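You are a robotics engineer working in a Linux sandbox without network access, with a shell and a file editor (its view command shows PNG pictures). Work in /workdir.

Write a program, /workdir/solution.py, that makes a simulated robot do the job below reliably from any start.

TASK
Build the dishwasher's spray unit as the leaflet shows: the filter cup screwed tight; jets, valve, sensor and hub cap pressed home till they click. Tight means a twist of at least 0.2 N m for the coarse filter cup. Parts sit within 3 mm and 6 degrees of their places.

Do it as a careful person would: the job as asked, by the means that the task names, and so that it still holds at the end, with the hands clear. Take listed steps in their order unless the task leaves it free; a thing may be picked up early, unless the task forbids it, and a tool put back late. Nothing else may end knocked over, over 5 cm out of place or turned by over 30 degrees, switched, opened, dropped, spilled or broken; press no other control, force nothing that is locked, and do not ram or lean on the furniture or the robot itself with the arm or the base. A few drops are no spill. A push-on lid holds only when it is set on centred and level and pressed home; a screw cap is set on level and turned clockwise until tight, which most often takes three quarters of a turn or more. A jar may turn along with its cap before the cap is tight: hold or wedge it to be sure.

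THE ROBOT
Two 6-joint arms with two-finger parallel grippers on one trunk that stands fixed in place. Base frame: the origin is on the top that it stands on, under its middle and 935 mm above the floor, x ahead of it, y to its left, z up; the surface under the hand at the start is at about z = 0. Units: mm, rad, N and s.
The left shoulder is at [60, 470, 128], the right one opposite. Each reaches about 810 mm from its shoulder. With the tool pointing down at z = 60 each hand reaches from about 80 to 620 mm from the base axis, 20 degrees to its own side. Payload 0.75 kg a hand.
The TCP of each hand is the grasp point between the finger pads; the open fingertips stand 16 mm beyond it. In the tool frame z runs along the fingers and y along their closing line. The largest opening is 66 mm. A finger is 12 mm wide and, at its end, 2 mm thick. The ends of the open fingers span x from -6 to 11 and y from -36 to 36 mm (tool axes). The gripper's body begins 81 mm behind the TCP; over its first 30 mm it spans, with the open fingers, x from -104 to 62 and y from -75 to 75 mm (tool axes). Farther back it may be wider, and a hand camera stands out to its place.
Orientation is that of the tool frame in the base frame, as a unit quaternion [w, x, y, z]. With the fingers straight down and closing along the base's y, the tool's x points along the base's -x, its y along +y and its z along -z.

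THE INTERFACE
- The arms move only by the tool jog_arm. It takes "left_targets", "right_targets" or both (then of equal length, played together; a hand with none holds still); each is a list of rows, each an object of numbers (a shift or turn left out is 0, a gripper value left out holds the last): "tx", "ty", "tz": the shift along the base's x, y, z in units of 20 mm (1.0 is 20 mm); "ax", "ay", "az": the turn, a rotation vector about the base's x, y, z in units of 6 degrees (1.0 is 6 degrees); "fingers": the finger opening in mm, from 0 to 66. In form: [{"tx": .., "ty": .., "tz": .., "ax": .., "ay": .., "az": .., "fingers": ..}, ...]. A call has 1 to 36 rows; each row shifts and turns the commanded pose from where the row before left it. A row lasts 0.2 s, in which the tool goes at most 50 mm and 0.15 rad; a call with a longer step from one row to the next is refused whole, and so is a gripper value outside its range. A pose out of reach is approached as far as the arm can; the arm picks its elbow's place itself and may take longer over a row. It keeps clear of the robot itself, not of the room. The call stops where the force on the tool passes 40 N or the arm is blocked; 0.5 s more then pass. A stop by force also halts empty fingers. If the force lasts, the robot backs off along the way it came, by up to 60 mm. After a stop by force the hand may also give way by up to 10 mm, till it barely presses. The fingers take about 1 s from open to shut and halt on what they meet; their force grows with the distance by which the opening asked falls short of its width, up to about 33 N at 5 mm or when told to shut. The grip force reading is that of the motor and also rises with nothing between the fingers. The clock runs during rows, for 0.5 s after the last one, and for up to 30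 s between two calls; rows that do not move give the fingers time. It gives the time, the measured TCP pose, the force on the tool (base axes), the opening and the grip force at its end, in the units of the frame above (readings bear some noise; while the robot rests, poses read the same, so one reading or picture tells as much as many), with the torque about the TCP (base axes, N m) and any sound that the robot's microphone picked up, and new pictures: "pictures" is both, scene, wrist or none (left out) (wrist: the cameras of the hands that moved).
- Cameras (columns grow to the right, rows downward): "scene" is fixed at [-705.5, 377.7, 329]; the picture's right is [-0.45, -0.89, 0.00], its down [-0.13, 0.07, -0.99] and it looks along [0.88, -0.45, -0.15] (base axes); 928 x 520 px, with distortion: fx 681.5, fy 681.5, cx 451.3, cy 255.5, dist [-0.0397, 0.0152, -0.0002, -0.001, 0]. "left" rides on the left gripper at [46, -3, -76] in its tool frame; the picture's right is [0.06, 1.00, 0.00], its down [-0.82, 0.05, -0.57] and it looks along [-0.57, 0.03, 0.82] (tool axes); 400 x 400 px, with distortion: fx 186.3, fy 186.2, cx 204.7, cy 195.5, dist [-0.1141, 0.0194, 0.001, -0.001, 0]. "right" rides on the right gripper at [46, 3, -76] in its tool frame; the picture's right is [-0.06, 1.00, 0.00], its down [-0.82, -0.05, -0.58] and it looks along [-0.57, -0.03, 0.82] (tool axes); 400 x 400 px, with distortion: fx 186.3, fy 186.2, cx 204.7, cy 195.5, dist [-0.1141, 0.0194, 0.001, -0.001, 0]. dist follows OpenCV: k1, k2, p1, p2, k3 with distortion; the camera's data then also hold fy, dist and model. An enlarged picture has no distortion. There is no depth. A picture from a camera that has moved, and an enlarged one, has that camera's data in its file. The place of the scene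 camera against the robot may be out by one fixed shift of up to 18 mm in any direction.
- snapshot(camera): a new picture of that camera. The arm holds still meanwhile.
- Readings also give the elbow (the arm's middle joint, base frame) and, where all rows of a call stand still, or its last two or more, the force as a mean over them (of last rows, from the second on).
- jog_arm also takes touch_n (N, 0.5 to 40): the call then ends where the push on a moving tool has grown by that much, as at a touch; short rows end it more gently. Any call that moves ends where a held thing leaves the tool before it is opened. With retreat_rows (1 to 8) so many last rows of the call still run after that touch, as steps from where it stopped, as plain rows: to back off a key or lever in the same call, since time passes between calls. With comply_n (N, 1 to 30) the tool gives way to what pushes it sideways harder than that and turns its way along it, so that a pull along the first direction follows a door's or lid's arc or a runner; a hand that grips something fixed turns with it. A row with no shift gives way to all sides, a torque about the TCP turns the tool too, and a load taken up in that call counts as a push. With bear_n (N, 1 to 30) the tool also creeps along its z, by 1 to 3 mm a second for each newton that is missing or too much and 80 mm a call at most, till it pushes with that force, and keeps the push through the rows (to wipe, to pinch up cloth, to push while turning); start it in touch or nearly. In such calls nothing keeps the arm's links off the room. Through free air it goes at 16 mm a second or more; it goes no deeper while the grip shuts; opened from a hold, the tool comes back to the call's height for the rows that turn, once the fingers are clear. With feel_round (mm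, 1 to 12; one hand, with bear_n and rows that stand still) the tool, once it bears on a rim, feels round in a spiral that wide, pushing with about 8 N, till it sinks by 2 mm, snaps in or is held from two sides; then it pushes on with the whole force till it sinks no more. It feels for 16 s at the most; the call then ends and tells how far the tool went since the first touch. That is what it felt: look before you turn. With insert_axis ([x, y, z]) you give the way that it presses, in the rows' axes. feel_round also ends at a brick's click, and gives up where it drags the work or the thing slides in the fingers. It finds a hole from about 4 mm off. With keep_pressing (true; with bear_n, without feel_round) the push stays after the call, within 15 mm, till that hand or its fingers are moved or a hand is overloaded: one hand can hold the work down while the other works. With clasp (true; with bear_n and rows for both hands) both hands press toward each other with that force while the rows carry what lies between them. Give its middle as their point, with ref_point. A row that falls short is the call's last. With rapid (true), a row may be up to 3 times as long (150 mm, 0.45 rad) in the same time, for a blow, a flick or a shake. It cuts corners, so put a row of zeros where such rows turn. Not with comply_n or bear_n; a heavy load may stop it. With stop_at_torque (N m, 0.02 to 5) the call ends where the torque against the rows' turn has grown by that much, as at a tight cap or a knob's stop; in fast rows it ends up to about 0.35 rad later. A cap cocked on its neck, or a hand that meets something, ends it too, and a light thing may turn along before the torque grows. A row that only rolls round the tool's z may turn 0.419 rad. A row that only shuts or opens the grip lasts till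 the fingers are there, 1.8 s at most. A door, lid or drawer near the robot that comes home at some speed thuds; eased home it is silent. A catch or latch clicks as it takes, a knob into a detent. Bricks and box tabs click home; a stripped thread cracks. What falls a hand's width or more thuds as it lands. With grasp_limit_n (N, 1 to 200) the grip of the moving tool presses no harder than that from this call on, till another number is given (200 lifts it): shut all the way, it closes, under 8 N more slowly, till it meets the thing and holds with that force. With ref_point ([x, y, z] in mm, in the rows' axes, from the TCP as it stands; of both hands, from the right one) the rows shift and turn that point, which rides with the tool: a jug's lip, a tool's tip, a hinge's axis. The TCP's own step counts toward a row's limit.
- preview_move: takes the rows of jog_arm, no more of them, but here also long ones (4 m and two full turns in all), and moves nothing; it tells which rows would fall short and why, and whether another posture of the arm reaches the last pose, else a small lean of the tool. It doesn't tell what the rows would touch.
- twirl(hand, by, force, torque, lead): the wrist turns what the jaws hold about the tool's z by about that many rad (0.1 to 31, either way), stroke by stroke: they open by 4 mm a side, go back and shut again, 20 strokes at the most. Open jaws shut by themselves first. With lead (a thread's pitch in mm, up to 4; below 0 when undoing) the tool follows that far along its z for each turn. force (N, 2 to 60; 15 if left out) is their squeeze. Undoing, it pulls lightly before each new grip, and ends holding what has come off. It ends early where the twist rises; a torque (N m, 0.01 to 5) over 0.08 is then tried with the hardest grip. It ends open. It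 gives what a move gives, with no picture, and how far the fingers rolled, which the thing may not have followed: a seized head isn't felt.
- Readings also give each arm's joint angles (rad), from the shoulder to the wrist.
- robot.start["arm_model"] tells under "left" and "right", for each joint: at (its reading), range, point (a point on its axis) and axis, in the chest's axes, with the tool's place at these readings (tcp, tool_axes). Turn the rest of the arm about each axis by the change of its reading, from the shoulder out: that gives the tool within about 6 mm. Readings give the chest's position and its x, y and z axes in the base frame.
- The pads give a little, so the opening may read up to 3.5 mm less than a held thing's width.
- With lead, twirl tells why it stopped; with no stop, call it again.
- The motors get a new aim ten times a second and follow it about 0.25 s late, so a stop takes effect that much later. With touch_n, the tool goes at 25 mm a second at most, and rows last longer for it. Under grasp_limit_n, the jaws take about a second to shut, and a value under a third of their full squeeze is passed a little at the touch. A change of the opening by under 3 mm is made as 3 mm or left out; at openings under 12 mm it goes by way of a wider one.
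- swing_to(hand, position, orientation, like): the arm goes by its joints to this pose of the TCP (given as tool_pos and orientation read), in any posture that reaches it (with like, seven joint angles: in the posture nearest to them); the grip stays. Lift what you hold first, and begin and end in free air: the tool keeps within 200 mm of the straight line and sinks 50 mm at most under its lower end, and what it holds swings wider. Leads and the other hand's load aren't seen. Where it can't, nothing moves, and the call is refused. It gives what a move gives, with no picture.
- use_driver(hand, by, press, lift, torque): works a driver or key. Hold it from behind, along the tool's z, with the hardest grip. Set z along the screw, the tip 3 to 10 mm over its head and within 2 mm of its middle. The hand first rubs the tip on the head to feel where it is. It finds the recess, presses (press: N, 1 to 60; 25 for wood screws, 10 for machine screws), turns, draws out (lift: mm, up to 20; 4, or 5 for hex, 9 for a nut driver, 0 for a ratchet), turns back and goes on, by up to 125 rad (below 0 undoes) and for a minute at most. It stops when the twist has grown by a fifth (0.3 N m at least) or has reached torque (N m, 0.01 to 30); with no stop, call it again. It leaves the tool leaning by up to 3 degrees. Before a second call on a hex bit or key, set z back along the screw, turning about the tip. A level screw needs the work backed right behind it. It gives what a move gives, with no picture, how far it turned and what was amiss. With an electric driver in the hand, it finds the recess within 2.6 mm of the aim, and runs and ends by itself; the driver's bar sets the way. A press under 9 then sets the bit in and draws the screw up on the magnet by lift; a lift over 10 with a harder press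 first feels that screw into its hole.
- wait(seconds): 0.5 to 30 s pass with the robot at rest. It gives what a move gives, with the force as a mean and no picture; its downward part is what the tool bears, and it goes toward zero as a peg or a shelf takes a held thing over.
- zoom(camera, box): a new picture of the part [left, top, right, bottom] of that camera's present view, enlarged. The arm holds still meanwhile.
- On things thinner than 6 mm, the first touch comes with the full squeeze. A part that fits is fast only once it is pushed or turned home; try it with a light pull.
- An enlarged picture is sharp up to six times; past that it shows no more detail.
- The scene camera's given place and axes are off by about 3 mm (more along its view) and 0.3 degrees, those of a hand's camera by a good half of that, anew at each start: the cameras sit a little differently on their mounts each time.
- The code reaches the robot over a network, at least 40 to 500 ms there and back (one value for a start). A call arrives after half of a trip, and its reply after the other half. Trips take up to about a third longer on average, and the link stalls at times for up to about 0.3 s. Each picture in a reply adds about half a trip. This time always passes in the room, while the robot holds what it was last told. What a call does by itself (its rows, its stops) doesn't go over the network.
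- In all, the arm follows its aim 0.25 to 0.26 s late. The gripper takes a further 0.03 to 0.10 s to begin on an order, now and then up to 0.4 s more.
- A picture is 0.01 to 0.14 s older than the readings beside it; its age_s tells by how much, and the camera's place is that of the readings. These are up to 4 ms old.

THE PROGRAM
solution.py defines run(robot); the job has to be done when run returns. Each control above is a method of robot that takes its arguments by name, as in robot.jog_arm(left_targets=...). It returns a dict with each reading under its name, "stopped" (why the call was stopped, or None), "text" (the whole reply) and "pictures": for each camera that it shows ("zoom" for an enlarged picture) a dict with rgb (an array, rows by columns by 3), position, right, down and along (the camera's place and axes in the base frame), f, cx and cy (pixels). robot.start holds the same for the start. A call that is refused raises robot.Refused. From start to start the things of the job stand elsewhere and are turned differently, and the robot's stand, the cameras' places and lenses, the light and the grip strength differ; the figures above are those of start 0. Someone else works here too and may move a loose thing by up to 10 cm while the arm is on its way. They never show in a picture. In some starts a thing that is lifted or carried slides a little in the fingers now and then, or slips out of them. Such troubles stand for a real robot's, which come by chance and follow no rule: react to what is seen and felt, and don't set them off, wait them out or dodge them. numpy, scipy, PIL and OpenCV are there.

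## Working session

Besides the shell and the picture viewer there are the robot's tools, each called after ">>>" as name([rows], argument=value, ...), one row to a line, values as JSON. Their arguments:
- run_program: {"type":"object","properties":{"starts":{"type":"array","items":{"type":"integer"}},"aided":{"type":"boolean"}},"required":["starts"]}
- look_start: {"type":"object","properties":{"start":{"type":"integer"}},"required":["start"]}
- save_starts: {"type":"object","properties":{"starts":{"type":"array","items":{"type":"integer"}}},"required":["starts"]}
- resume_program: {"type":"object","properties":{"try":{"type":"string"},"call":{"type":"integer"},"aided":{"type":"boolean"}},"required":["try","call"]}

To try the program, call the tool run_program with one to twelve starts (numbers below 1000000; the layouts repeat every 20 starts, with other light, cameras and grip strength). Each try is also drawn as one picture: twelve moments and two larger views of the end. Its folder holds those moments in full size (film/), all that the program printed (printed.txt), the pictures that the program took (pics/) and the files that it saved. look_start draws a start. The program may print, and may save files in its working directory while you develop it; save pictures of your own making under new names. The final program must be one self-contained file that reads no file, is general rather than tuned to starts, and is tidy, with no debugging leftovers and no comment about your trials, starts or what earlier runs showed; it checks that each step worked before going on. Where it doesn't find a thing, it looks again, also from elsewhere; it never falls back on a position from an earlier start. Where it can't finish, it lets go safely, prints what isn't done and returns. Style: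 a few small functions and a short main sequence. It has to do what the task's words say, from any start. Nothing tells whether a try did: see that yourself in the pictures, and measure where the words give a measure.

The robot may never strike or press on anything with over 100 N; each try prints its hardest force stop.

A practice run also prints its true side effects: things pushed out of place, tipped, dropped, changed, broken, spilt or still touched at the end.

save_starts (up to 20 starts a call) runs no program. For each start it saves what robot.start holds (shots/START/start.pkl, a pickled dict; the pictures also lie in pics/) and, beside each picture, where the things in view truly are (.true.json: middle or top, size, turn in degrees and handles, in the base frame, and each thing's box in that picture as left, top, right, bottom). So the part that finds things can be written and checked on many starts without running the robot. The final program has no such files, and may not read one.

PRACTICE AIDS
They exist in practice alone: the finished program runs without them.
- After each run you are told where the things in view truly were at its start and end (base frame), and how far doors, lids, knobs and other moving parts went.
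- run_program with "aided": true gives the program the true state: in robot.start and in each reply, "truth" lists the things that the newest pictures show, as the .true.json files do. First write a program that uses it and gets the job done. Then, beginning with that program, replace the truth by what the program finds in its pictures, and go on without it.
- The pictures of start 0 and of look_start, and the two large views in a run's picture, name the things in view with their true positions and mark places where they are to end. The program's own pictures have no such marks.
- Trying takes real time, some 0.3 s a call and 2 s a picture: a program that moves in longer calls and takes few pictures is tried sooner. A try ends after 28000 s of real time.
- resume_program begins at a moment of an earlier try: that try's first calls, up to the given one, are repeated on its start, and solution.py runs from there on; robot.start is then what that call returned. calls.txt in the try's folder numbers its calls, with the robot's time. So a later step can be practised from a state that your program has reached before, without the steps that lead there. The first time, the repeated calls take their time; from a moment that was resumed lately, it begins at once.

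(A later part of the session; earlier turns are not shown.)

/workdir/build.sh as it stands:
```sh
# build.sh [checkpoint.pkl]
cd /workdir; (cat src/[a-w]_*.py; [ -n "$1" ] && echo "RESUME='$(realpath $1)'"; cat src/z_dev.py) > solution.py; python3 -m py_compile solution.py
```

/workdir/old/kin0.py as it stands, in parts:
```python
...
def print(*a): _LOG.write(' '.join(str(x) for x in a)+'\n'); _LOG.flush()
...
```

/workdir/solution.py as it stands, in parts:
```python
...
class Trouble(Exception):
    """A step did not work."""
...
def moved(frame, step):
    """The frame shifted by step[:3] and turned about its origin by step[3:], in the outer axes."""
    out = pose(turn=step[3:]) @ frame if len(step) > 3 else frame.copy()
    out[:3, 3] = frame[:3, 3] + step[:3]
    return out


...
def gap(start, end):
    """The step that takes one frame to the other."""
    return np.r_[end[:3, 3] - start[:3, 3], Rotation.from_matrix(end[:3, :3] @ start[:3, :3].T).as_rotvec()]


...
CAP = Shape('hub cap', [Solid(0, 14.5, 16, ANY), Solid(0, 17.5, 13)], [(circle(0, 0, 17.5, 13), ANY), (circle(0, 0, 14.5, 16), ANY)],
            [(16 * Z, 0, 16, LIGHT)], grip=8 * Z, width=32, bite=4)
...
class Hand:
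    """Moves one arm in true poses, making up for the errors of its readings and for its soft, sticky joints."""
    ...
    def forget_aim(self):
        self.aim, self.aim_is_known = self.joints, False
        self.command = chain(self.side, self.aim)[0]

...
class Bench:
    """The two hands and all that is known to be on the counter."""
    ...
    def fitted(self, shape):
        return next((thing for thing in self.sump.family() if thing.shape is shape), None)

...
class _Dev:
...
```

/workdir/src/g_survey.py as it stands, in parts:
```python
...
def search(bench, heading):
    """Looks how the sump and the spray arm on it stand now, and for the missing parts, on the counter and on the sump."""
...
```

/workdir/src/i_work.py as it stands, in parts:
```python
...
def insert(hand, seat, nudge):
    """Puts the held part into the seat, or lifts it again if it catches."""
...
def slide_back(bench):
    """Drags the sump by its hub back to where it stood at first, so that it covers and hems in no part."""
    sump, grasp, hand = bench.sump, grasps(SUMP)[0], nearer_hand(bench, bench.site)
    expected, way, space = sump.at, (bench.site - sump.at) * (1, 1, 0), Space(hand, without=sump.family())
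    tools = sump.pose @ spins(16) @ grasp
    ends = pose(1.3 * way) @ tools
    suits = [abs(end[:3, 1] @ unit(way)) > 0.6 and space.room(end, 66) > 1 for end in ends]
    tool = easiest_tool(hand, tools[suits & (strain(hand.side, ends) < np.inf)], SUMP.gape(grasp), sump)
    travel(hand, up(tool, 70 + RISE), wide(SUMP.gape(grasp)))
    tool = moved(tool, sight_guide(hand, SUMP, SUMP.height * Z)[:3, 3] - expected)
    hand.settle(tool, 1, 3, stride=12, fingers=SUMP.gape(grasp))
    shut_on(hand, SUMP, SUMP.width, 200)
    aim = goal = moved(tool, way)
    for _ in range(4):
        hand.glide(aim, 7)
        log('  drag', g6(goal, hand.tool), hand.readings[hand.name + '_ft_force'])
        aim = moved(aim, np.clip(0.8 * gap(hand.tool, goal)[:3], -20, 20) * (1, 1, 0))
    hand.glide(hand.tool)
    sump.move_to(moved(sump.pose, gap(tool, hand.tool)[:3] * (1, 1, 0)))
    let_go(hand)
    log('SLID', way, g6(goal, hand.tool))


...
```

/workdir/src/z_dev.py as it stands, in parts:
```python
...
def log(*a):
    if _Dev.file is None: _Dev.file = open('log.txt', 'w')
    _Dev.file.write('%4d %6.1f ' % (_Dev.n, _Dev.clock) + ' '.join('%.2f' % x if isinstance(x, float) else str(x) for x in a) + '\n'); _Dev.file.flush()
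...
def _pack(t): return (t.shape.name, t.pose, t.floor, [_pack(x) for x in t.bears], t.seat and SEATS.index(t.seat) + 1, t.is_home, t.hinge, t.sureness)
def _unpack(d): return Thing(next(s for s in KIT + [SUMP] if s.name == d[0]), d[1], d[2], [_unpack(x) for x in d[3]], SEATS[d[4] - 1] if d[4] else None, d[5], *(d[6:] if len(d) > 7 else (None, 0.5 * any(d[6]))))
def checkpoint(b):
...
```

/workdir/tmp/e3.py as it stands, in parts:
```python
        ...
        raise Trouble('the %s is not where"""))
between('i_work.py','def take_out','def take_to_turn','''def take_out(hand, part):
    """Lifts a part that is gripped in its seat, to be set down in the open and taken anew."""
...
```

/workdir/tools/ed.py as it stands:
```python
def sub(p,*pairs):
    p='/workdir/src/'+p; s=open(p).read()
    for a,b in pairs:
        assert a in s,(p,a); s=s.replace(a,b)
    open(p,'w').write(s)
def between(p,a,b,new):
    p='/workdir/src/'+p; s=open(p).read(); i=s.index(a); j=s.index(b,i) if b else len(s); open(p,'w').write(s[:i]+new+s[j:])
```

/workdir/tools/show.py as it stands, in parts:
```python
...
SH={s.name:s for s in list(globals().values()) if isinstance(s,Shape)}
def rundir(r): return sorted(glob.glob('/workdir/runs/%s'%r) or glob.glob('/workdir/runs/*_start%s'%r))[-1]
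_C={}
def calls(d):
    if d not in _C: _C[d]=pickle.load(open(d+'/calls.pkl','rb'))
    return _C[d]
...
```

```bash
cd /workdir && for a in 49:178:186 50:725:740 52:442:447 59:362:375 60:190:201 61:1048:1054 61:1170:1180 62:664:700; do IFS=: read s lo hi <<< "$a"; echo "## $s"; ./rg 031_start$s $lo $hi "disc|above|push|lower|=== step" 105 | tail -9; done
```

```text
## 49
179 * jog_arm heard: snap
180 ended 0.09 9.90
182 PRESSED valve True 0.94 48 [-0.1 0 -0.2 0.4 -1 0 ] guide 0.88 58 [0.1 0.3 -0.3]
182 plan filter tube 0.39 (379,-303,up) > R0 > seat82
184 see filter tube 0.12 357 [0 0 0 0 0 0.]
184 TROUBLE the filter tube is not where it was
## 50
729 * jog_arm heard: snap
733 FITTED wash jet True 0.64 105 [0.6 -0.1 -0.3 0 -1.8 0 ] guide 0.72 100 [0.3 0.9 -0.4]
734 plan wash jet 4.30 (45,131,132) > L45 > seat-50
735 TROUBLE no clear way for the left hand
737 plan wash jet 8.30 (45,131,132) > L45 > seat-50
739 see wash jet 0.73 126 [0 0 0 0 0 0.]
739 plan wash jet 11.59 (46,131,-45) > L90 > (335,270,-90) > L45 > seat-50
## 52
444 FITTED thrust ring True 0.75 258 [-0.1 0.2 -0.9 -0.5 0.2 -0.4] guide 0.65 162 [-0.3 0.5 0.5]
444 plan hub cap 0.47 (292,-477,up) > R0 > seat0
446 see hub cap 0.16 240 [0.2 -0.1 0 0 0 0 ]
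446 TROUBLE the hub cap is not where it was
## 59
363 in hand [0.1 0.2 0.1 0 0 0 ]
363 plan drive jet 0.23 L90 > (290,180,119)
365 see drive jet 0.65 59
365 in hand [-0.1 0 0.1 0 0 0.1]
367 set down [0.5 -0.4 -0.1 0.1 0 0 ]
369 plan wash jet 6.06 (422,194,132) > L39 > (155,180,up)
371 see wash jet 0.76 126 [0 0 0 0 0 0.]
372 TROUBLE out of reach
375 plan wash jet 0.52 (349,134,-107) > L90 > (200,135,-59)
## 60
190 plan filter cup 2.83 (243,-417,158) > R45 > seat0
192 see filter cup 0.75 60 [0 0.1 0 0 0 0.1]
194 at grasp [0.2 -0.5 0.6 0.1 -0.2 0.1]
195 grip 55.60 32.90
197 see filter cup 0.60 48
197 in hand [0.5 0.1 0.6 0 0 0.1]
197 plan filter cup 1.25 R45 > seat0
199 see filter cup 0.30 48
199 TROUBLE the filter cup is not as it was in the fingers
## 61
1050 see drive jet 0.73 36
1050 in hand [0 0 0.1 -0.1 0 -0.1]
1051 see spray arm 0.00 0 [0 0 0 0 0 0.]
1052 see spray arm 0.96 14 [1.1 0 0 0 0 0 ]
1052 TROUBLE the spray arm is not where it was
## 61
1173 see sump 0.67 88 [0.1 0.3 -0.5 0 0 0 ]
1174 close sump 0.63 20 [-0.6 -0.4 0 0 0 0 ]
1175 see spray arm 0.34 112 [-0.5 -0.5 0 0 0.3 -0.4]
1175 TROUBLE the spray arm is not where it was
1179 see sump 0.72 74 [0.2 -0.1 -0.5 0 0.1 0.2]
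1180 close sump 0.00 0 [0 0 0 0 0 0.]
## 62
683 at grasp [0.7 0 -0.2 0 0.1 0 ]
684 grip 12.40 33.30
686 see wash jet 0.69 60
686 in hand [0.1 0.5 0.6 0.1 0.2 0.3]
686 plan wash jet 5.86 L52 > seat85
689 see spray arm 0.80 88 [-1.1 -0.8 -0.7 -0.5 0.2 0.1]
690 close spray arm 0.82 179 [-0.3 -0.3 0.6 0 0 0 ]
693 prop right [0.4 -0.9 -0.8 -0.1 -0.1 -0.4]
696 TROUBLE the left hand did not arrive
```

```bash
cd /workdir && python3 tools/show.py k=0.8 031_start49: 184 031_start52: 446 031_start60: 197 199 031_start61: 1051 1052 1175 031_start52: 696-716; ./rg 031_start62 660 700 "disc|above|push|lower|in hand|see|close"; python3 - <<'EOF'
import sys; sys.path.insert(0,'/workdir/tools')
from cp import *
C=calls(rundir('031_start62'))
for n in range(693,701):
    c=C[n-1]; r=c[2]
    if 'left_tool_pos' in r: print(n,c[0],{k:len(v) for k,v in c[1].items() if 'targ' in k},r['clock'],'L',r['left_tool_pos'],r['left_ft_force'],r['left_joint angles'],'R',r['right_tool_pos'],r['right_ft_force'])
EOF
```

```text
661 at grasp [-0.1 0.1 0 -0.1 0.2 0.1]
662 grip 12.40 32.90
664 plan wash jet 5.79 L52 > seat85
671 prop right [0.5 -0.1 -0.6 0 -0.1 0 ]
671 TROUBLE no clear way for the left hand
676 set down [0.5 0 0.3 0.1 -0.1 0 ]
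679 === step cpu 164
679 plan wash jet 8.44 (353,324,172) > L52 > seat85
683 at grasp [0.7 0 -0.2 0 0.1 0 ]
684 grip 12.40 33.30
686 plan wash jet 5.86 L52 > seat85
693 prop right [0.4 -0.9 -0.8 -0.1 -0.1 -0.4]
696 TROUBLE the left hand did not arrive
693 jog_arm {'right_targets': 10} 1539.3 L [285.3, 392.6, 231.5] [-0.4, 0.5, -0.6] [0.257, -0.394, 0.0, 1.957, 0.089, 1.59, 0.211] R [370.1, 21.7, 133.2] [0.2, 0.6, -0.7]
694 jog_arm {'left_targets': 36} 1549.4 L [185.5, -34.3, 195.7] [-0.5, 4.9, -2.0] [1.478, 0.276, 0.0, 1.422, -0.468, 1.059, -2.086] R [370.0, 22.9, 134.0] [0.5, 2.6, -0.2]
695 jog_arm {'left_targets': 6} 1550.6 L [193.7, -59.3, 191.8] [-1.5, 5.8, -0.9] [1.478, 0.339, 0.0, 1.367, -0.524, 1.007, -2.093] R [370.0, 22.9, 134.1] [1.1, 2.5, 0.0]
696 jog_arm {'left_targets': 3} 1552.1 L [197.8, -60.3, 188.9] [0.2, 0.5, -0.3] [1.473, 0.347, 0.0, 1.365, -0.532, 1.002, -2.089] R [370.0, 22.9, 134.2] [1.3, 2.3, -0.3]
697 jog_arm {'left_targets': 4} 1553.1 L [197.4, -60.7, 188.9] [-0.1, 0.1, -0.7] [1.473, 0.347, 0.0, 1.365, -0.531, 0.998, -2.089] R [370.0, 22.9, 134.2] [1.0, 1.0, -0.2]
698 swing_to {} 1554.1 L [197.4, -60.7, 189.0] [0.2, -0.5, -0.6] [1.473, 0.347, 0.0, 1.365, -0.531, 0.998, -2.089] R [370.0, 22.9, 134.3] [1.0, 2.1, 0.0]
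699 jog_arm {'left_targets': 36} 1563.1 L [285.0, 392.4, 232.0] [2.8, -0.9, 1.9] [0.255, -0.393, 0.0, 1.955, 0.093, 1.595, 0.215] R [370.1, 22.9, 134.6] [1.1, 1.9, 0.6]
700 jog_arm {'left_targets': 4} 1564.7 L [284.9, 392.7, 231.9] [-1.4, -0.4, -1.3] [0.255, -0.393, 0.0, 1.955, 0.091, 1.595, 0.216] R [370.0, 22.9, 134.6] [-0.1, 0.8, 0.6]
```

View /workdir/tmp/a.png

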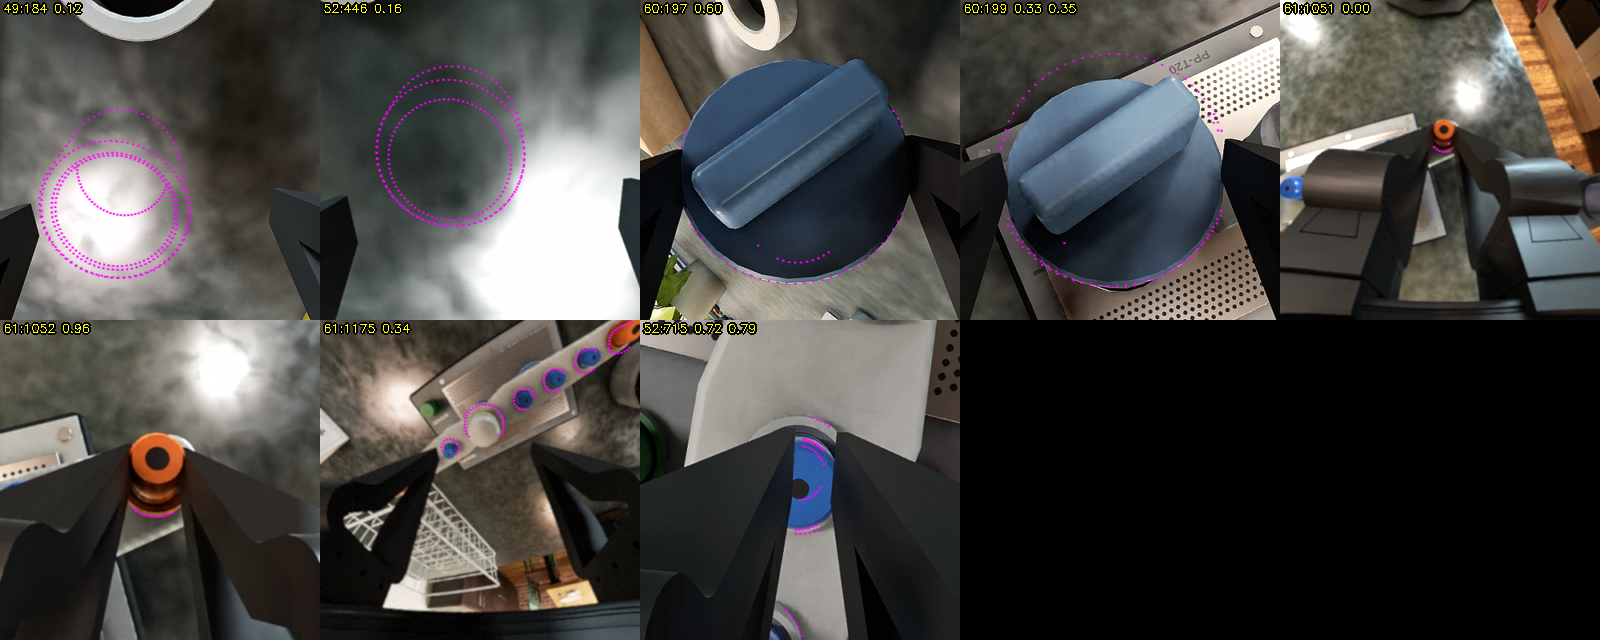

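```bash
cd /workdir && ls runs/030_start59/s0* runs/030_start52/s0* runs/030_start54/s0* | awk -F/ '!s[$2]++'; sed -n '519,522p' runs/031_start52/calls.txt | cut -c1-200; f=$(ls runs/030_start59/s0* | head -1); bash build.sh $f; echo "STEPS=1; SITE=(314.3,-89.7,0)" >> solution.py
```

```text
runs/030_start52/s0144.pkl
runs/030_start54/s0408.pkl
runs/030_start59/s0273.pkl
519 1181.7 s jog_arm
520 1182.2 s zoom
521 1185.2 s jog_arm
522 1186.6 s jog_arm
```

>>> resume_program(try="030_start59", call=273)

```text
start 59: the program ran to its end; ended at 678 s after 96 calls; force stops 0; side effects: none; picture: runs/032_start59/film.png
truly, at the start (base frame, mm): dishwasher sump middle [300.0, -115.0, 67.0], turned -90.0 degrees; fine filter tube middle [257.0, -278.0, 23.0], turned 152.0 degrees; flat strainer middle [393.0, -428.0, 10.0], turned -85.0 degrees; hub seal middle [396.0, 284.0, 4.0], turned 57.0 degrees; bearing ring middle [293.0, -452.0, 5.0], turned -84.0 degrees; bare spray arm middle [511.0, -212.0, 9.0], turned -94.0 degrees; thrust ring middle [419.0, -176.0, 4.0], turned -102.0 degrees; drain check valve middle [225.0, 67.0, 12.0], turned -112.0 degrees; water sensor middle [253.0, 234.0, 10.0], turned 115.0 degrees; coarse filter cup middle [231.0, -344.0, 26.0], turned 117.0 degrees; wash jet middle [164.0, -106.0, 7.0], turned -163.0 degrees; wash jet middle [342.0, 187.0, 7.0], turned 113.0 degrees; wash jet middle [363.0, 344.0, 7.0], turned -154.0 degrees; drive jet middle [359.0, 34.0, 7.0], turned 2.0 degrees; wash jet middle [335.0, 134.0, 7.0], turned -108.0 degrees; wash jet middle [412.0, 193.0, 7.0], turned -42.0 degrees
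truly, at the end (base frame, mm): dishwasher sump middle [303.0, -121.0, 67.0], turned -95.0 degrees; fine filter tube middle [257.0, -278.0, 23.0], turned 152.0 degrees; flat strainer middle [393.0, -428.0, 10.0], turned -85.0 degrees; hub seal middle [396.0, 284.0, 4.0], turned 57.0 degrees; bearing ring middle [293.0, -452.0, 5.0], turned -84.0 degrees; bare spray arm middle [511.0, -212.0, 9.0], turned -94.0 degrees; thrust ring middle [419.0, -176.0, 4.0], turned -102.0 degrees; drain check valve middle [225.0, 67.0, 12.0], turned -112.0 degrees; water sensor middle [360.0, -37.0, 59.0], turned -63.0 degrees; coarse filter cup middle [231.0, -344.0, 26.0], turned 117.0 degrees; wash jet middle [164.0, -106.0, 7.0], turned -163.0 degrees; wash jet middle [342.0, 187.0, 7.0], turned 113.0 degrees; wash jet middle [363.0, 344.0, 7.0], turned -154.0 degrees; drive jet middle [359.0, 34.0, 7.0], turned 2.0 degrees; wash jet middle [335.0, 134.0, 7.0], turned -108.0 degrees; wash jet middle [412.0, 193.0, 7.0], turned -42.0 degrees
The spray unit is built.
```

```bash
cd /workdir; ./rg 032_start59 273 370 "disc|above|push|lower|in hand|see sensor|plan" | head -30; bash build.sh runs/030_start54/s0408.pkl; echo "STEPS=1; SITE=(232.9,-130,0)" >> solution.py
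```

```text
273 === step cpu 1
275 see sump 0.90 192 [0.1 -0.6 -0.1 0 -0.1 0 ]
276 close sump 0.82 285 [-0.2 0.4 0 0.1 0.1 0 ]
279 grip 31.60 33.30
280 drag [-20.5 10.3 -1.7 -0.1 1.1 2.4] [-7.7, 1.6, -0.7]
281 drag [-5.5 6.7 -1.9 0.2 1 2.9] [-5.8, 3.9, -0.1]
282 drag [5.1 -3.2 -1.8 0.3 0.8 2.5] [-4.5, 2.6, -2.5]
283 drag [7 -4.3 -1.6 0.1 0.5 1.3] [-1.6, 3.6, -2.0]
286 SLID [74.2 -3.3 0 ] [6.9 -5.5 24.9 -0.2 0.4 1.4]
320 sump again [-1.3 -1.6 0 0 0 -6.5]
320 found 18 []
329 at grasp [0 0.5 0.2 0.1 -0.1 0 ]
330 grip 18.60 33.40
336 set down [0.3 0.1 0.4 -0.2 -0.1 -0.3]
346 at grasp [0.2 1.3 1.7 0.2 0 -0.2]
347 grip 18.60 32.80
352 see sump 0.93 101 [0.3 1 -0.1 0.2 0.2 0.2]
353 close sump 0.64 56 [0.6 -0.6 0.2 0 0 0 ]
365 * jog_arm heard: snap
369 FITTED sensor True 0.78 56 [0.1 0 -0.1 0.2 0 0 ] guide 0.61 63 [0.4 -0.7 0 ]
369 END real 159 cpu 25
```

>>> resume_program(try="030_start54", call=408)

```text
start 54: the program ran to its end; ended at 860 s after 69 calls; force stops 0; side effects: none; picture: runs/033_start54/film.png
truly, at the start (base frame, mm): dishwasher sump middle [235.0, -101.0, 67.0], turned 93.0 degrees; fine filter tube middle [269.0, -285.0, 23.0], turned 13.0 degrees; flat strainer middle [389.0, -432.0, 10.0], turned -87.0 degrees; hub seal middle [397.0, 242.0, 4.0], turned 39.0 degrees; bearing ring middle [233.0, -480.0, 5.0], turned -90.0 degrees; bare spray arm middle [498.0, -208.0, 9.0], turned -87.0 degrees; thrust ring middle [285.0, -476.0, 4.0], turned 158.0 degrees; drain check valve middle [229.0, 108.0, 12.0], turned -63.0 degrees; water sensor middle [386.0, -248.0, 10.0], turned 165.0 degrees; coarse filter cup middle [255.0, -369.0, 35.0], turned -112.0 degrees; wash jet middle [320.0, 51.0, 7.0], turned -141.0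 degrees; wash jet middle [353.0, 89.0, 7.0], turned 176.0 degrees; wash jet middle [173.0, 40.0, 7.0], turned 136.0 degrees; drive jet middle [328.0, 233.0, 7.0], turned -51.0 degrees; wash jet middle [364.0, 149.0, 7.0], turned -89.0 degrees; wash jet middle [376.0, -30.0, 7.0], turned -32.0 degrees
truly, at the end (base frame, mm): dishwasher sump middle [234.0, -104.0, 67.0], turned 106.0 degrees; fine filter tube middle [269.0, -285.0, 23.0], turned 13.0 degrees; flat strainer middle [389.0, -432.0, 10.0], turned -87.0 degrees; hub seal middle [397.0, 242.0, 4.0], turned 39.0 degrees; bearing ring middle [233.0, -480.0, 5.0], turned -90.0 degrees; bare spray arm middle [498.0, -208.0, 9.0], turned -87.0 degrees; thrust ring middle [285.0, -476.0, 4.0], turned 158.0 degrees; drain check valve middle [229.0, 108.0, 12.0], turned -63.0 degrees; water sensor middle [211.0, -203.0, 59.0], turned -6.0 degrees; coarse filter cup middle [255.0, -369.0, 35.0], turned -112.0 degrees; wash jet middle [320.0, 51.0, 7.0], turned -141.0 degrees; wash jet middle [353.0, 89.0, 7.0], turned 176.0 degrees; wash jet middle [173.0, 40.0, 7.0], turned 136.0 degrees; drive jet middle [328.0, 233.0, 7.0], turned -51.0 degrees; wash jet middle [364.0, 149.0, 7.0], turned -89.0 degrees; wash jet middle [376.0, -30.0, 7.0], turned -32.0 degrees
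The spray unit is built.
```

```bash
cd /workdir; grep -E "drag|SLID|again|found" runs/033_start54/log.txt | cut -c1-100; python3 - <<'EOF'
import sys; sys.path.insert(0,'/workdir/tools')
from ed import *
sub('i_work.py',("""        aim = moved(aim, np.clip(0.8 * gap(hand.tool, goal)[:3], -20, 20) * (1, 1, 0))
""","""        short = gap(hand.tool, goal)[:3] * (1, 1, 0)
        if norm(short) < 7:
            break
        aim = moved(aim, np.clip(0.7 * short, -20, 20))
"""))
EOF
bash build.sh runs/030_start53/s1337.pkl; cat >> solution.py <<'EOF'
STEPS = 2
_init3 = Bench.__init__
def _init4(self, robot):
    _init3(self, robot); self.fitted(CAP).is_home = True; self.heard = 'pop'
Bench.__init__ = _init4
EOF
```

```text
 414  751.6   drag [-21.1   8.9  -1.1   0.1   1.1   2.5] [-8.4, 1.8, 0.4]
 415  755.2   drag [-3.8  3.7 -1.1  0.   1.   3. ] [-7.6, 5.3, 0.3]
 416  758.1   drag [ 4.3 -2.7 -0.9  0.4  0.7  2.5] [-5.9, 0.7, 0.1]
 417  760.1   drag [ 4.4 -2.7 -0.9 -0.1  0.8  2.2] [-6.6, 0.0, -1.0]
 420  765.1 SLID [ 85.1 -32.1   0. ] [ 4.7 -1.1 25.1  0.2  0.8  2.2]
 454  813.0 sump again [ 0.6  1.9  0.   0.   0.  14. ]
 454  813.0 found 18 []
```

>>> resume_program(try="030_start53", call=1337)

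```text
start 53: the program ran to its end; ended at 2411 s after 0 calls; force stops 0; side effects: none; picture: runs/034_start53/film.png
truly, at the start (base frame, mm): dishwasher sump middle [298.0, -117.0, 67.0], turned -97.0 degrees; fine filter tube middle [233.0, -289.0, 23.0], turned 150.0 degrees; flat strainer middle [407.0, -442.0, 10.0], turned -82.0 degrees; hub seal middle [325.0, 39.0, 4.0], turned 45.0 degrees; bearing ring middle [233.0, -480.0, 5.0], turned -90.0 degrees; bare spray arm middle [517.0, -229.0, 9.0], turned -91.0 degrees; thrust ring middle [344.0, -277.0, 4.0], turned -100.0 degrees; drain check valve middle [224.0, 72.0, 12.0], turned -87.0 degrees; water sensor middle [276.0, 208.0, 10.0], turned -156.0 degrees; coarse filter cup middle [292.0, -414.0, 35.0], turned -89.0 degrees; wash jet middle [369.0, 160.0, 7.0], turned -110.0 degrees; wash jet middle [318.0, 230.0, 7.0], turned -116.0 degrees; wash jet middle [136.0, 198.0, 7.0], turned -122.0 degrees; drive jet middle [304.0, 132.0, 7.0], turned 108.0 degrees; wash jet middle [278.0, 56.0, 7.0], turned 91.0 degrees; wash jet middle [330.0, 92.0, 7.0], turned 58.0 degrees
truly, at the end (base frame, mm): dishwasher sump middle [298.0, -117.0, 67.0], turned -97.0 degrees; fine filter tube middle [294.0, -174.0, 35.0], turned 166.0 degrees; flat strainer middle [299.0, -134.0, 55.0], turned -97.0 degrees; hub seal middle [305.0, -93.0, 86.0], turned 37.0 degrees; bearing ring middle [305.0, -93.0, 95.0], turned 37.0 degrees; bare spray arm middle [305.0, -92.0, 109.0], turned -94.0 degrees; thrust ring middle [305.0, -92.0, 122.0], turned -82.0 degrees; drain check valve middle [277.0, -25.0, 57.0], turned -94.0 degrees; water sensor middle [358.0, -35.0, 59.0], turned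 143.0 degrees; coarse filter cup middle [294.0, -174.0, 47.0], turned -62.0 degrees; wash jet middle [297.0, -212.0, 122.0], turned 23.0 degrees; wash jet middle [310.0, -7.0, 123.0], turned 175.0 degrees; wash jet middle [312.0, 27.0, 123.0], turned 78.0 degrees; drive jet middle [288.0, 180.0, 7.0], turned 30.0 degrees; wash jet middle [299.0, -177.0, 123.0], turned -19.0 degrees; wash jet middle [308.0, -42.0, 123.0], turned 118.0 degrees
```

```bash
cd /workdir; tail -12 runs/034_start53/log.txt | cut -c1-160
```

```text
  File "solution.py", line 1905, in advance
    return _Dev.steps > globals().get('STEPS', 999) or _advance(b)
                                                       ~~~~~~~~^^^
  File "solution.py", line 1783, in advance
    doubt_clicks(bench)
    ~~~~~~~~~~~~^^^^^^^
  File "solution.py", line 1766, in doubt_clicks
    part.was_home, part.is_home, part.presses = part.was_home or part.is_home, False, 0
                                                ^^^^^^^^^^^^^^^^^^^^^^^^^^^^^
ValueError: The truth value of an array with more than one element is ambiguous. Use a.any() or a.all()

1337    0.0 END real 0 cpu 2
```

```bash
cd /workdir && python3 - <<'EOF'
import sys; sys.path.insert(0,'/workdir/tools')
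from ed import *
sub('z_dev.py',("d[5], *(d[6:]","d[5], False, *(d[6:]"))
EOF
cat > tmp/pop1.py <<'EOF'
STEPS = 2
_init3 = Bench.__init__
def _init4(self, robot):
    _init3(self, robot); self.fitted(CAP).is_home = True; self.heard = 'pop'
Bench.__init__ = _init4
EOF
bash build.sh runs/030_start53/s1337.pkl; cat tmp/pop1.py >> solution.py
```

```text
(no output)
```

>>> resume_program(try="030_start53", call=1337)

```text
start 53: the program ran to its end; ended at 2510 s after 62 calls; force stops 0; side effects: none; picture: runs/035_start53/film.png
truly, at the start (base frame, mm): dishwasher sump middle [298.0, -117.0, 67.0], turned -97.0 degrees; fine filter tube middle [233.0, -289.0, 23.0], turned 150.0 degrees; flat strainer middle [407.0, -442.0, 10.0], turned -82.0 degrees; hub seal middle [325.0, 39.0, 4.0], turned 45.0 degrees; bearing ring middle [233.0, -480.0, 5.0], turned -90.0 degrees; bare spray arm middle [517.0, -229.0, 9.0], turned -91.0 degrees; thrust ring middle [344.0, -277.0, 4.0], turned -100.0 degrees; drain check valve middle [224.0, 72.0, 12.0], turned -87.0 degrees; water sensor middle [276.0, 208.0, 10.0], turned -156.0 degrees; coarse filter cup middle [292.0, -414.0, 35.0], turned -89.0 degrees; wash jet middle [369.0, 160.0, 7.0], turned -110.0 degrees; wash jet middle [318.0, 230.0, 7.0], turned -116.0 degrees; wash jet middle [136.0, 198.0, 7.0], turned -122.0 degrees; drive jet middle [304.0, 132.0, 7.0], turned 108.0 degrees; wash jet middle [278.0, 56.0, 7.0], turned 91.0 degrees; wash jet middle [330.0, 92.0, 7.0], turned 58.0 degrees
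truly, at the end (base frame, mm): dishwasher sump middle [298.0, -117.0, 67.0], turned -97.0 degrees; fine filter tube middle [294.0, -174.0, 35.0], turned 166.0 degrees; flat strainer middle [299.0, -134.0, 55.0], turned -97.0 degrees; hub seal middle [305.0, -93.0, 86.0], turned 37.0 degrees; bearing ring middle [305.0, -93.0, 95.0], turned 37.0 degrees; bare spray arm middle [305.0, -92.0, 109.0], turned -93.0 degrees; thrust ring middle [305.0, -92.0, 122.0], turned -81.0 degrees; drain check valve middle [277.0, -25.0, 57.0], turned -94.0 degrees; water sensor middle [358.0, -35.0, 59.0], turned 143.0 degrees; coarse filter cup middle [294.0, -174.0, 47.0], turned -62.0 degrees; wash jet middle [299.0, -212.0, 122.0], turned 24.0 degrees; wash jet middle [309.0, -7.0, 123.0], turned 176.0 degrees; wash jet middle [310.0, 28.0, 123.0], turned 79.0 degrees; drive jet middle [288.0, 180.0, 7.0], turned 30.0 degrees; wash jet middle [300.0, -177.0, 123.0], turned -18.0 degrees; wash jet middle [307.0, -42.0, 123.0], turned 119.0 degrees
The spray unit is built.
```

```bash
cd /workdir; ./rg 035_start53 1337 1500 "above|lower" 75
```

```text
1337 === step cpu 0
1339 see sump 0.70 76 [-0.5 -0.3 0.2 0 0 0 ]
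1340 close sump 0.44 61 [-0.5 -0.5 0.4 0 0 0 ]
1344 squeezed 30.70 [0.5 0.2 -7.1 0.2 -0.1 0.1] slant 0.00 hinge 0.27
1350 push 3 [-0.1 -0.6 3.8 -0.1 0 0 ] [-2.7, -3.4, -0.6] [0 0 0.] [0.2, 0.6
1351 push 6 [0.2 -0.2 2.7 -0.1 0 0 ] [-0.9, -1.1, 0.2] [0 0 -0.] [0.3, 1.5,
1352 push 9 [-0.2 -0.6 -0.7 -0.4 0.2 0.1] [-0.7, -0.2, 3.8] [0 0 -0.] [0.3,
1353 push 9 [-0.1 -0.5 -0.8 -0.4 0.2 0 ] [-0.3, 1.8, 9.2] [-0.1 -0.7 0 ] [0
1354 push 12 [-0.2 -0.4 -0.8 -0.2 0.1 0.1] [1.3, 2.1, 12.2] [-0.1 -0.7 0 ] 
1355 push 15 [-0.3 -0.5 -0.9 -0.1 0 0.1] [-0.6, 0.3, 13.0] [0 -0.7 0 ] [0.1
1356 push 18 [-0.3 -0.5 -1 -0.1 0 0.1] [0.2, 1.4, 17.3] [0 -0.7 0 ] [-0.2, 
1357 push 21 [-0.3 -0.5 -1 -0.1 0 0.1] [0.4, 1.7, 21.9] [0 -0.7 0 ] [-0.4, 
1358 push 24 [-0.3 -0.5 -1 -0.1 0 0.1] [-1.2, -1.8, 19.9] [0 -0.7 0.1] [0.3
1359 push 27 [-0.3 -0.5 -1.1 -0.1 0 0.1] [-1.5, -0.8, 24.1] [0 -0.7 0.1] [0
1360 push 30 [-0.3 -0.4 -1.1 -0.1 0 0.1] [1.4, 1.3, 30.8] [0.1 -0.7 0.1] [-
1361 ended -0.65 14.80
1363 PRESSED hub cap True 0.67 203 [-0.2 0.7 -1.1 -0.3 -0.3 0.3] guide 0.57
1363 === step cpu 1
1366 see spray arm 0.83 70 [-0.3 -0.6 -0.6 -0.6 0.2 -0.5]
1367 close spray arm 0.85 155 [-0.4 0.2 1.2 0.1 0 0 ]
1371 prop left [0.8 -0.3 0.2 -0.1 -0.2 -0.1]
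1373 see spray arm 0.47 127 [-0.2 1 -0.7 0.2 -0.1 0.6]
1374 see spray arm 0.54 128 [0.3 0.5 -1.1 0 0 0.1]
1375 close spray arm 0.57 128 [-0.1 0 -0.1 0 0 0.1]
1381 squeezed 12.80 [-0.1 -0.3 -9.6 0 -0.1 -0.1] slant 0.00 hinge 0.08
1388 push 3 [0.8 0.8 1.4 0 -0.1 0 ] [1.8, 2.6, 2.1] [0.2 -0.1 0.2] [0.6, -1
1389 push 6 [0.8 0.8 1.2 0 0 0 ] [0.1, 0.9, 5.9] [0.5 -0.5 -0.1] [1.1, -3.9
1390 push 9 [0.8 0.8 1.1 0.1 -0.1 0 ] [1.9, 2.4, 8.8] [0.2 -0.2 0 ] [0.2, -
1391 push 12 [0.8 0.8 1.1 0.1 -0.1 0 ] [3.1, 2.3, 11.8] [0.3 -0.2 -0.3] [2.
1392 push 15 [0.7 0.6 0.9 0.1 -0.1 0 ] [0.6, 1.4, 12.3] [-0.8 -0.1 -0.2] [-
1393 push 18 [0.4 0.1 0.6 0 -0.1 0 ] [-0.3, 0.4, 15.9] [-0.7 -0.2 -0.1] [0.
1394 push 21 [0.4 0.2 0.5 0.1 -0.1 0 ] [1.0, 0.8, 19.0] [-0.6 -0.2 -0.1] [0
1395 * jog_arm heard: snap
1395 push 24 [0.5 0.2 -0.4 0 -0.1 0 ] [0.2, 1.9, 20.7] [-0.6 -0.2 -0.1] [-1
1396 ended 0.33 5.50
1399 PRESSED wash jet True 0.61 93 [0.8 -0.2 -0.6 -7.7 2.4 0.4] guide 0.39 
1399 END real 147 cpu 4
```

```bash
cd /workdir && cat > tools/drops.py <<'EOF'
import sys,re; sys.path.insert(0,'/workdir/tools')
from show import *
for d in sorted(sum((glob.glob('/workdir/runs/'+g) for g in sys.argv[1:]),[])):
    T=open(d+'/log.txt').read().split('\n'); plan=''; seen=set()
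    for i,l in enumerate(T):
        if ' plan ' in l: plan=re.search(r'plan ([a-z ]+) ',l)[1]
        if '*' in l and ('left the tool' in l or 'thud' in l):
            n=int(l.split()[0]); c=calls(d)[n-1]; h=[k[:-8] for k in c[1] if k.endswith('_targets')][0]; prev=next(x[2] for x in calls(d)[:n-1][::-1] if h+'_tool_pos' in x[2])
            f=next((x for x in T[i:] if ' found ' in x),''); cand=[x for x in T[i:T.index(f,i) if f else i] if '.cand' in x and 'True' in x][:1]
            print(d[-11:],n,plan,re.search(r'row \d+|thud',l)[0],'/',len(c[1][h+'_targets']),np.round(prev[h+'_tool_pos']),np.round(c[2][h+'_tool_pos']),'->',re.findall(r'\[.*\]',''.join(cand)),f.split('found')[-1])
EOF
python3 tools/drops.py '027*' '028*' '030*' '031*'
```

```text
028_start39 208 strainer row 10 / 16 [ 393. -424.   57.] [ 382. -275.  162.] -> ['[ 404.5 -305.2   10.9]']  15 []
028_start40 198 filter cup row 6 / 18 [ 228. -397.   73.] [ 225. -380.  129.] -> ['[ 219.1 -418.7   26. ]']  14 []
028_start40 404 hub seal row 1 / 3 [300. -76. 124.] [301. -65. 100.] -> ['[ 8.7 82.4  4. ]']  13 []
028_start42 290 hub seal row 3 / 3 [270. -78. 140.] [260. -60.  78.] -> []  12 ['hub seal']
028_start42 291 hub seal row 1 / 3 [260. -60.  78.] [258. -62.  80.] -> []  12 ['hub seal']
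028_start46 330 hub seal row 3 / 3 [228. -89. 140.] [227. -74.  96.] -> ['[747.8 548.1   4. ]']  13 []
028_start46 331 hub seal row 3 / 3 [227. -74.  96.] [231. -87.  96.] -> ['[747.8 548.1   4. ]']  13 []
028_start47 1017 drive jet row 6 / 8 [112. 124.  46.] [111. 121.  30.] -> ['[110.9 134.5   7. ]']  1 []
030_start53 1377 hub cap row 5 / 14 [304. -88. 154.] [304. -88. 174.] -> ['[334.9  48.8   8.8]']  3 []
031_start52 521 wash jet row 8 / 11 [290. 264.  52.] [301. 377. 207.] -> ['[411.2 305.1   9.5]']  8 []
031_start61 387 wash jet row 30 / 30 [376. 220.  45.] [290. 261.  53.] -> ['[352.4 174.5   7. ]']  11 []
031_start61 452 wash jet row 5 / 9 [161. 174.  54.] [161. 174.  31.] -> ['[140.4 176.5   7. ]']  11 []
031_start61 583 wash jet row 5 / 17 [ 288. -404.  230.] [ 308. -337.  215.] -> ['[ 408.4 -393.     7. ]']  8 []
031_start61 1096 drive jet row 20 / 33 [ 289. -403.  231.] [ 258. -206.  189.] -> ['[ 294.1 -231.3    7. ]']  1 []
031_start62 912 drive jet row 6 / 9 [153. 133.  52.] [158. 131.  33.] -> ['[158.9 133.6   7. ]']  1 []
```

```bash
cd /workdir && cat > tools/stress2.py <<'EOF'
_call = Hand.call
def _call2(self, control, **kw):
    if not hasattr(_Dev, 'rng'): _Dev.rng = np.random.default_rng(int(abs(self.robot.start['left_tool_pos'][0]) * 10) + int(abs(self.robot.start['right_tool_pos'][1]) * 1000))
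    rows = kw.get(self.name + '_targets'); stack = [f.name for f in _tb.extract_stack()]
    if self.held and rows and len(rows) > 9 and 'travel' in stack and 'free_hands' not in stack and not self.bench.setbacks and _Dev.rng.random() < (.13 if self.held.shape.width < 15 else .22):
        k = int(_Dev.rng.integers(1, len(rows) - 3)); rows[k]['fingers'] = min(self.opening + 12, 66.0)
        log('DROP', self.held.shape.name, k, len(rows)); _call(self, control, **{self.name + '_targets': rows[:k + 3]})
        log('DROPPED at', self.held.middle); self.forget_aim(); raise Trouble('forced drop of ' + self.held.shape.name)
    return _call(self, control, **kw)
Hand.call = _call2
EOF
EXTRA=tools/stress2.py timeout 570 ./smoke 031_start53 && grep -c stress solution.py; tail -2 solution.py | cut -c1-60
```

```text
The spray unit is built.
# 031_start53
  19   38.5 TROUBLE forced drop of sensor
  24   49.7 TROUBLE the sensor is not to be found
  54   99.9 TROUBLE forced drop of valve
  59  108.5 TROUBLE the valve is not to be found
 478  945.6 TROUBLE forced drop of wash jet
 483  953.4 TROUBLE the wash jet is not to be found
 587 1151.4 END real 111 cpu 112
0
    return _call(self, control, **kw)
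Hand.call = _call2
```

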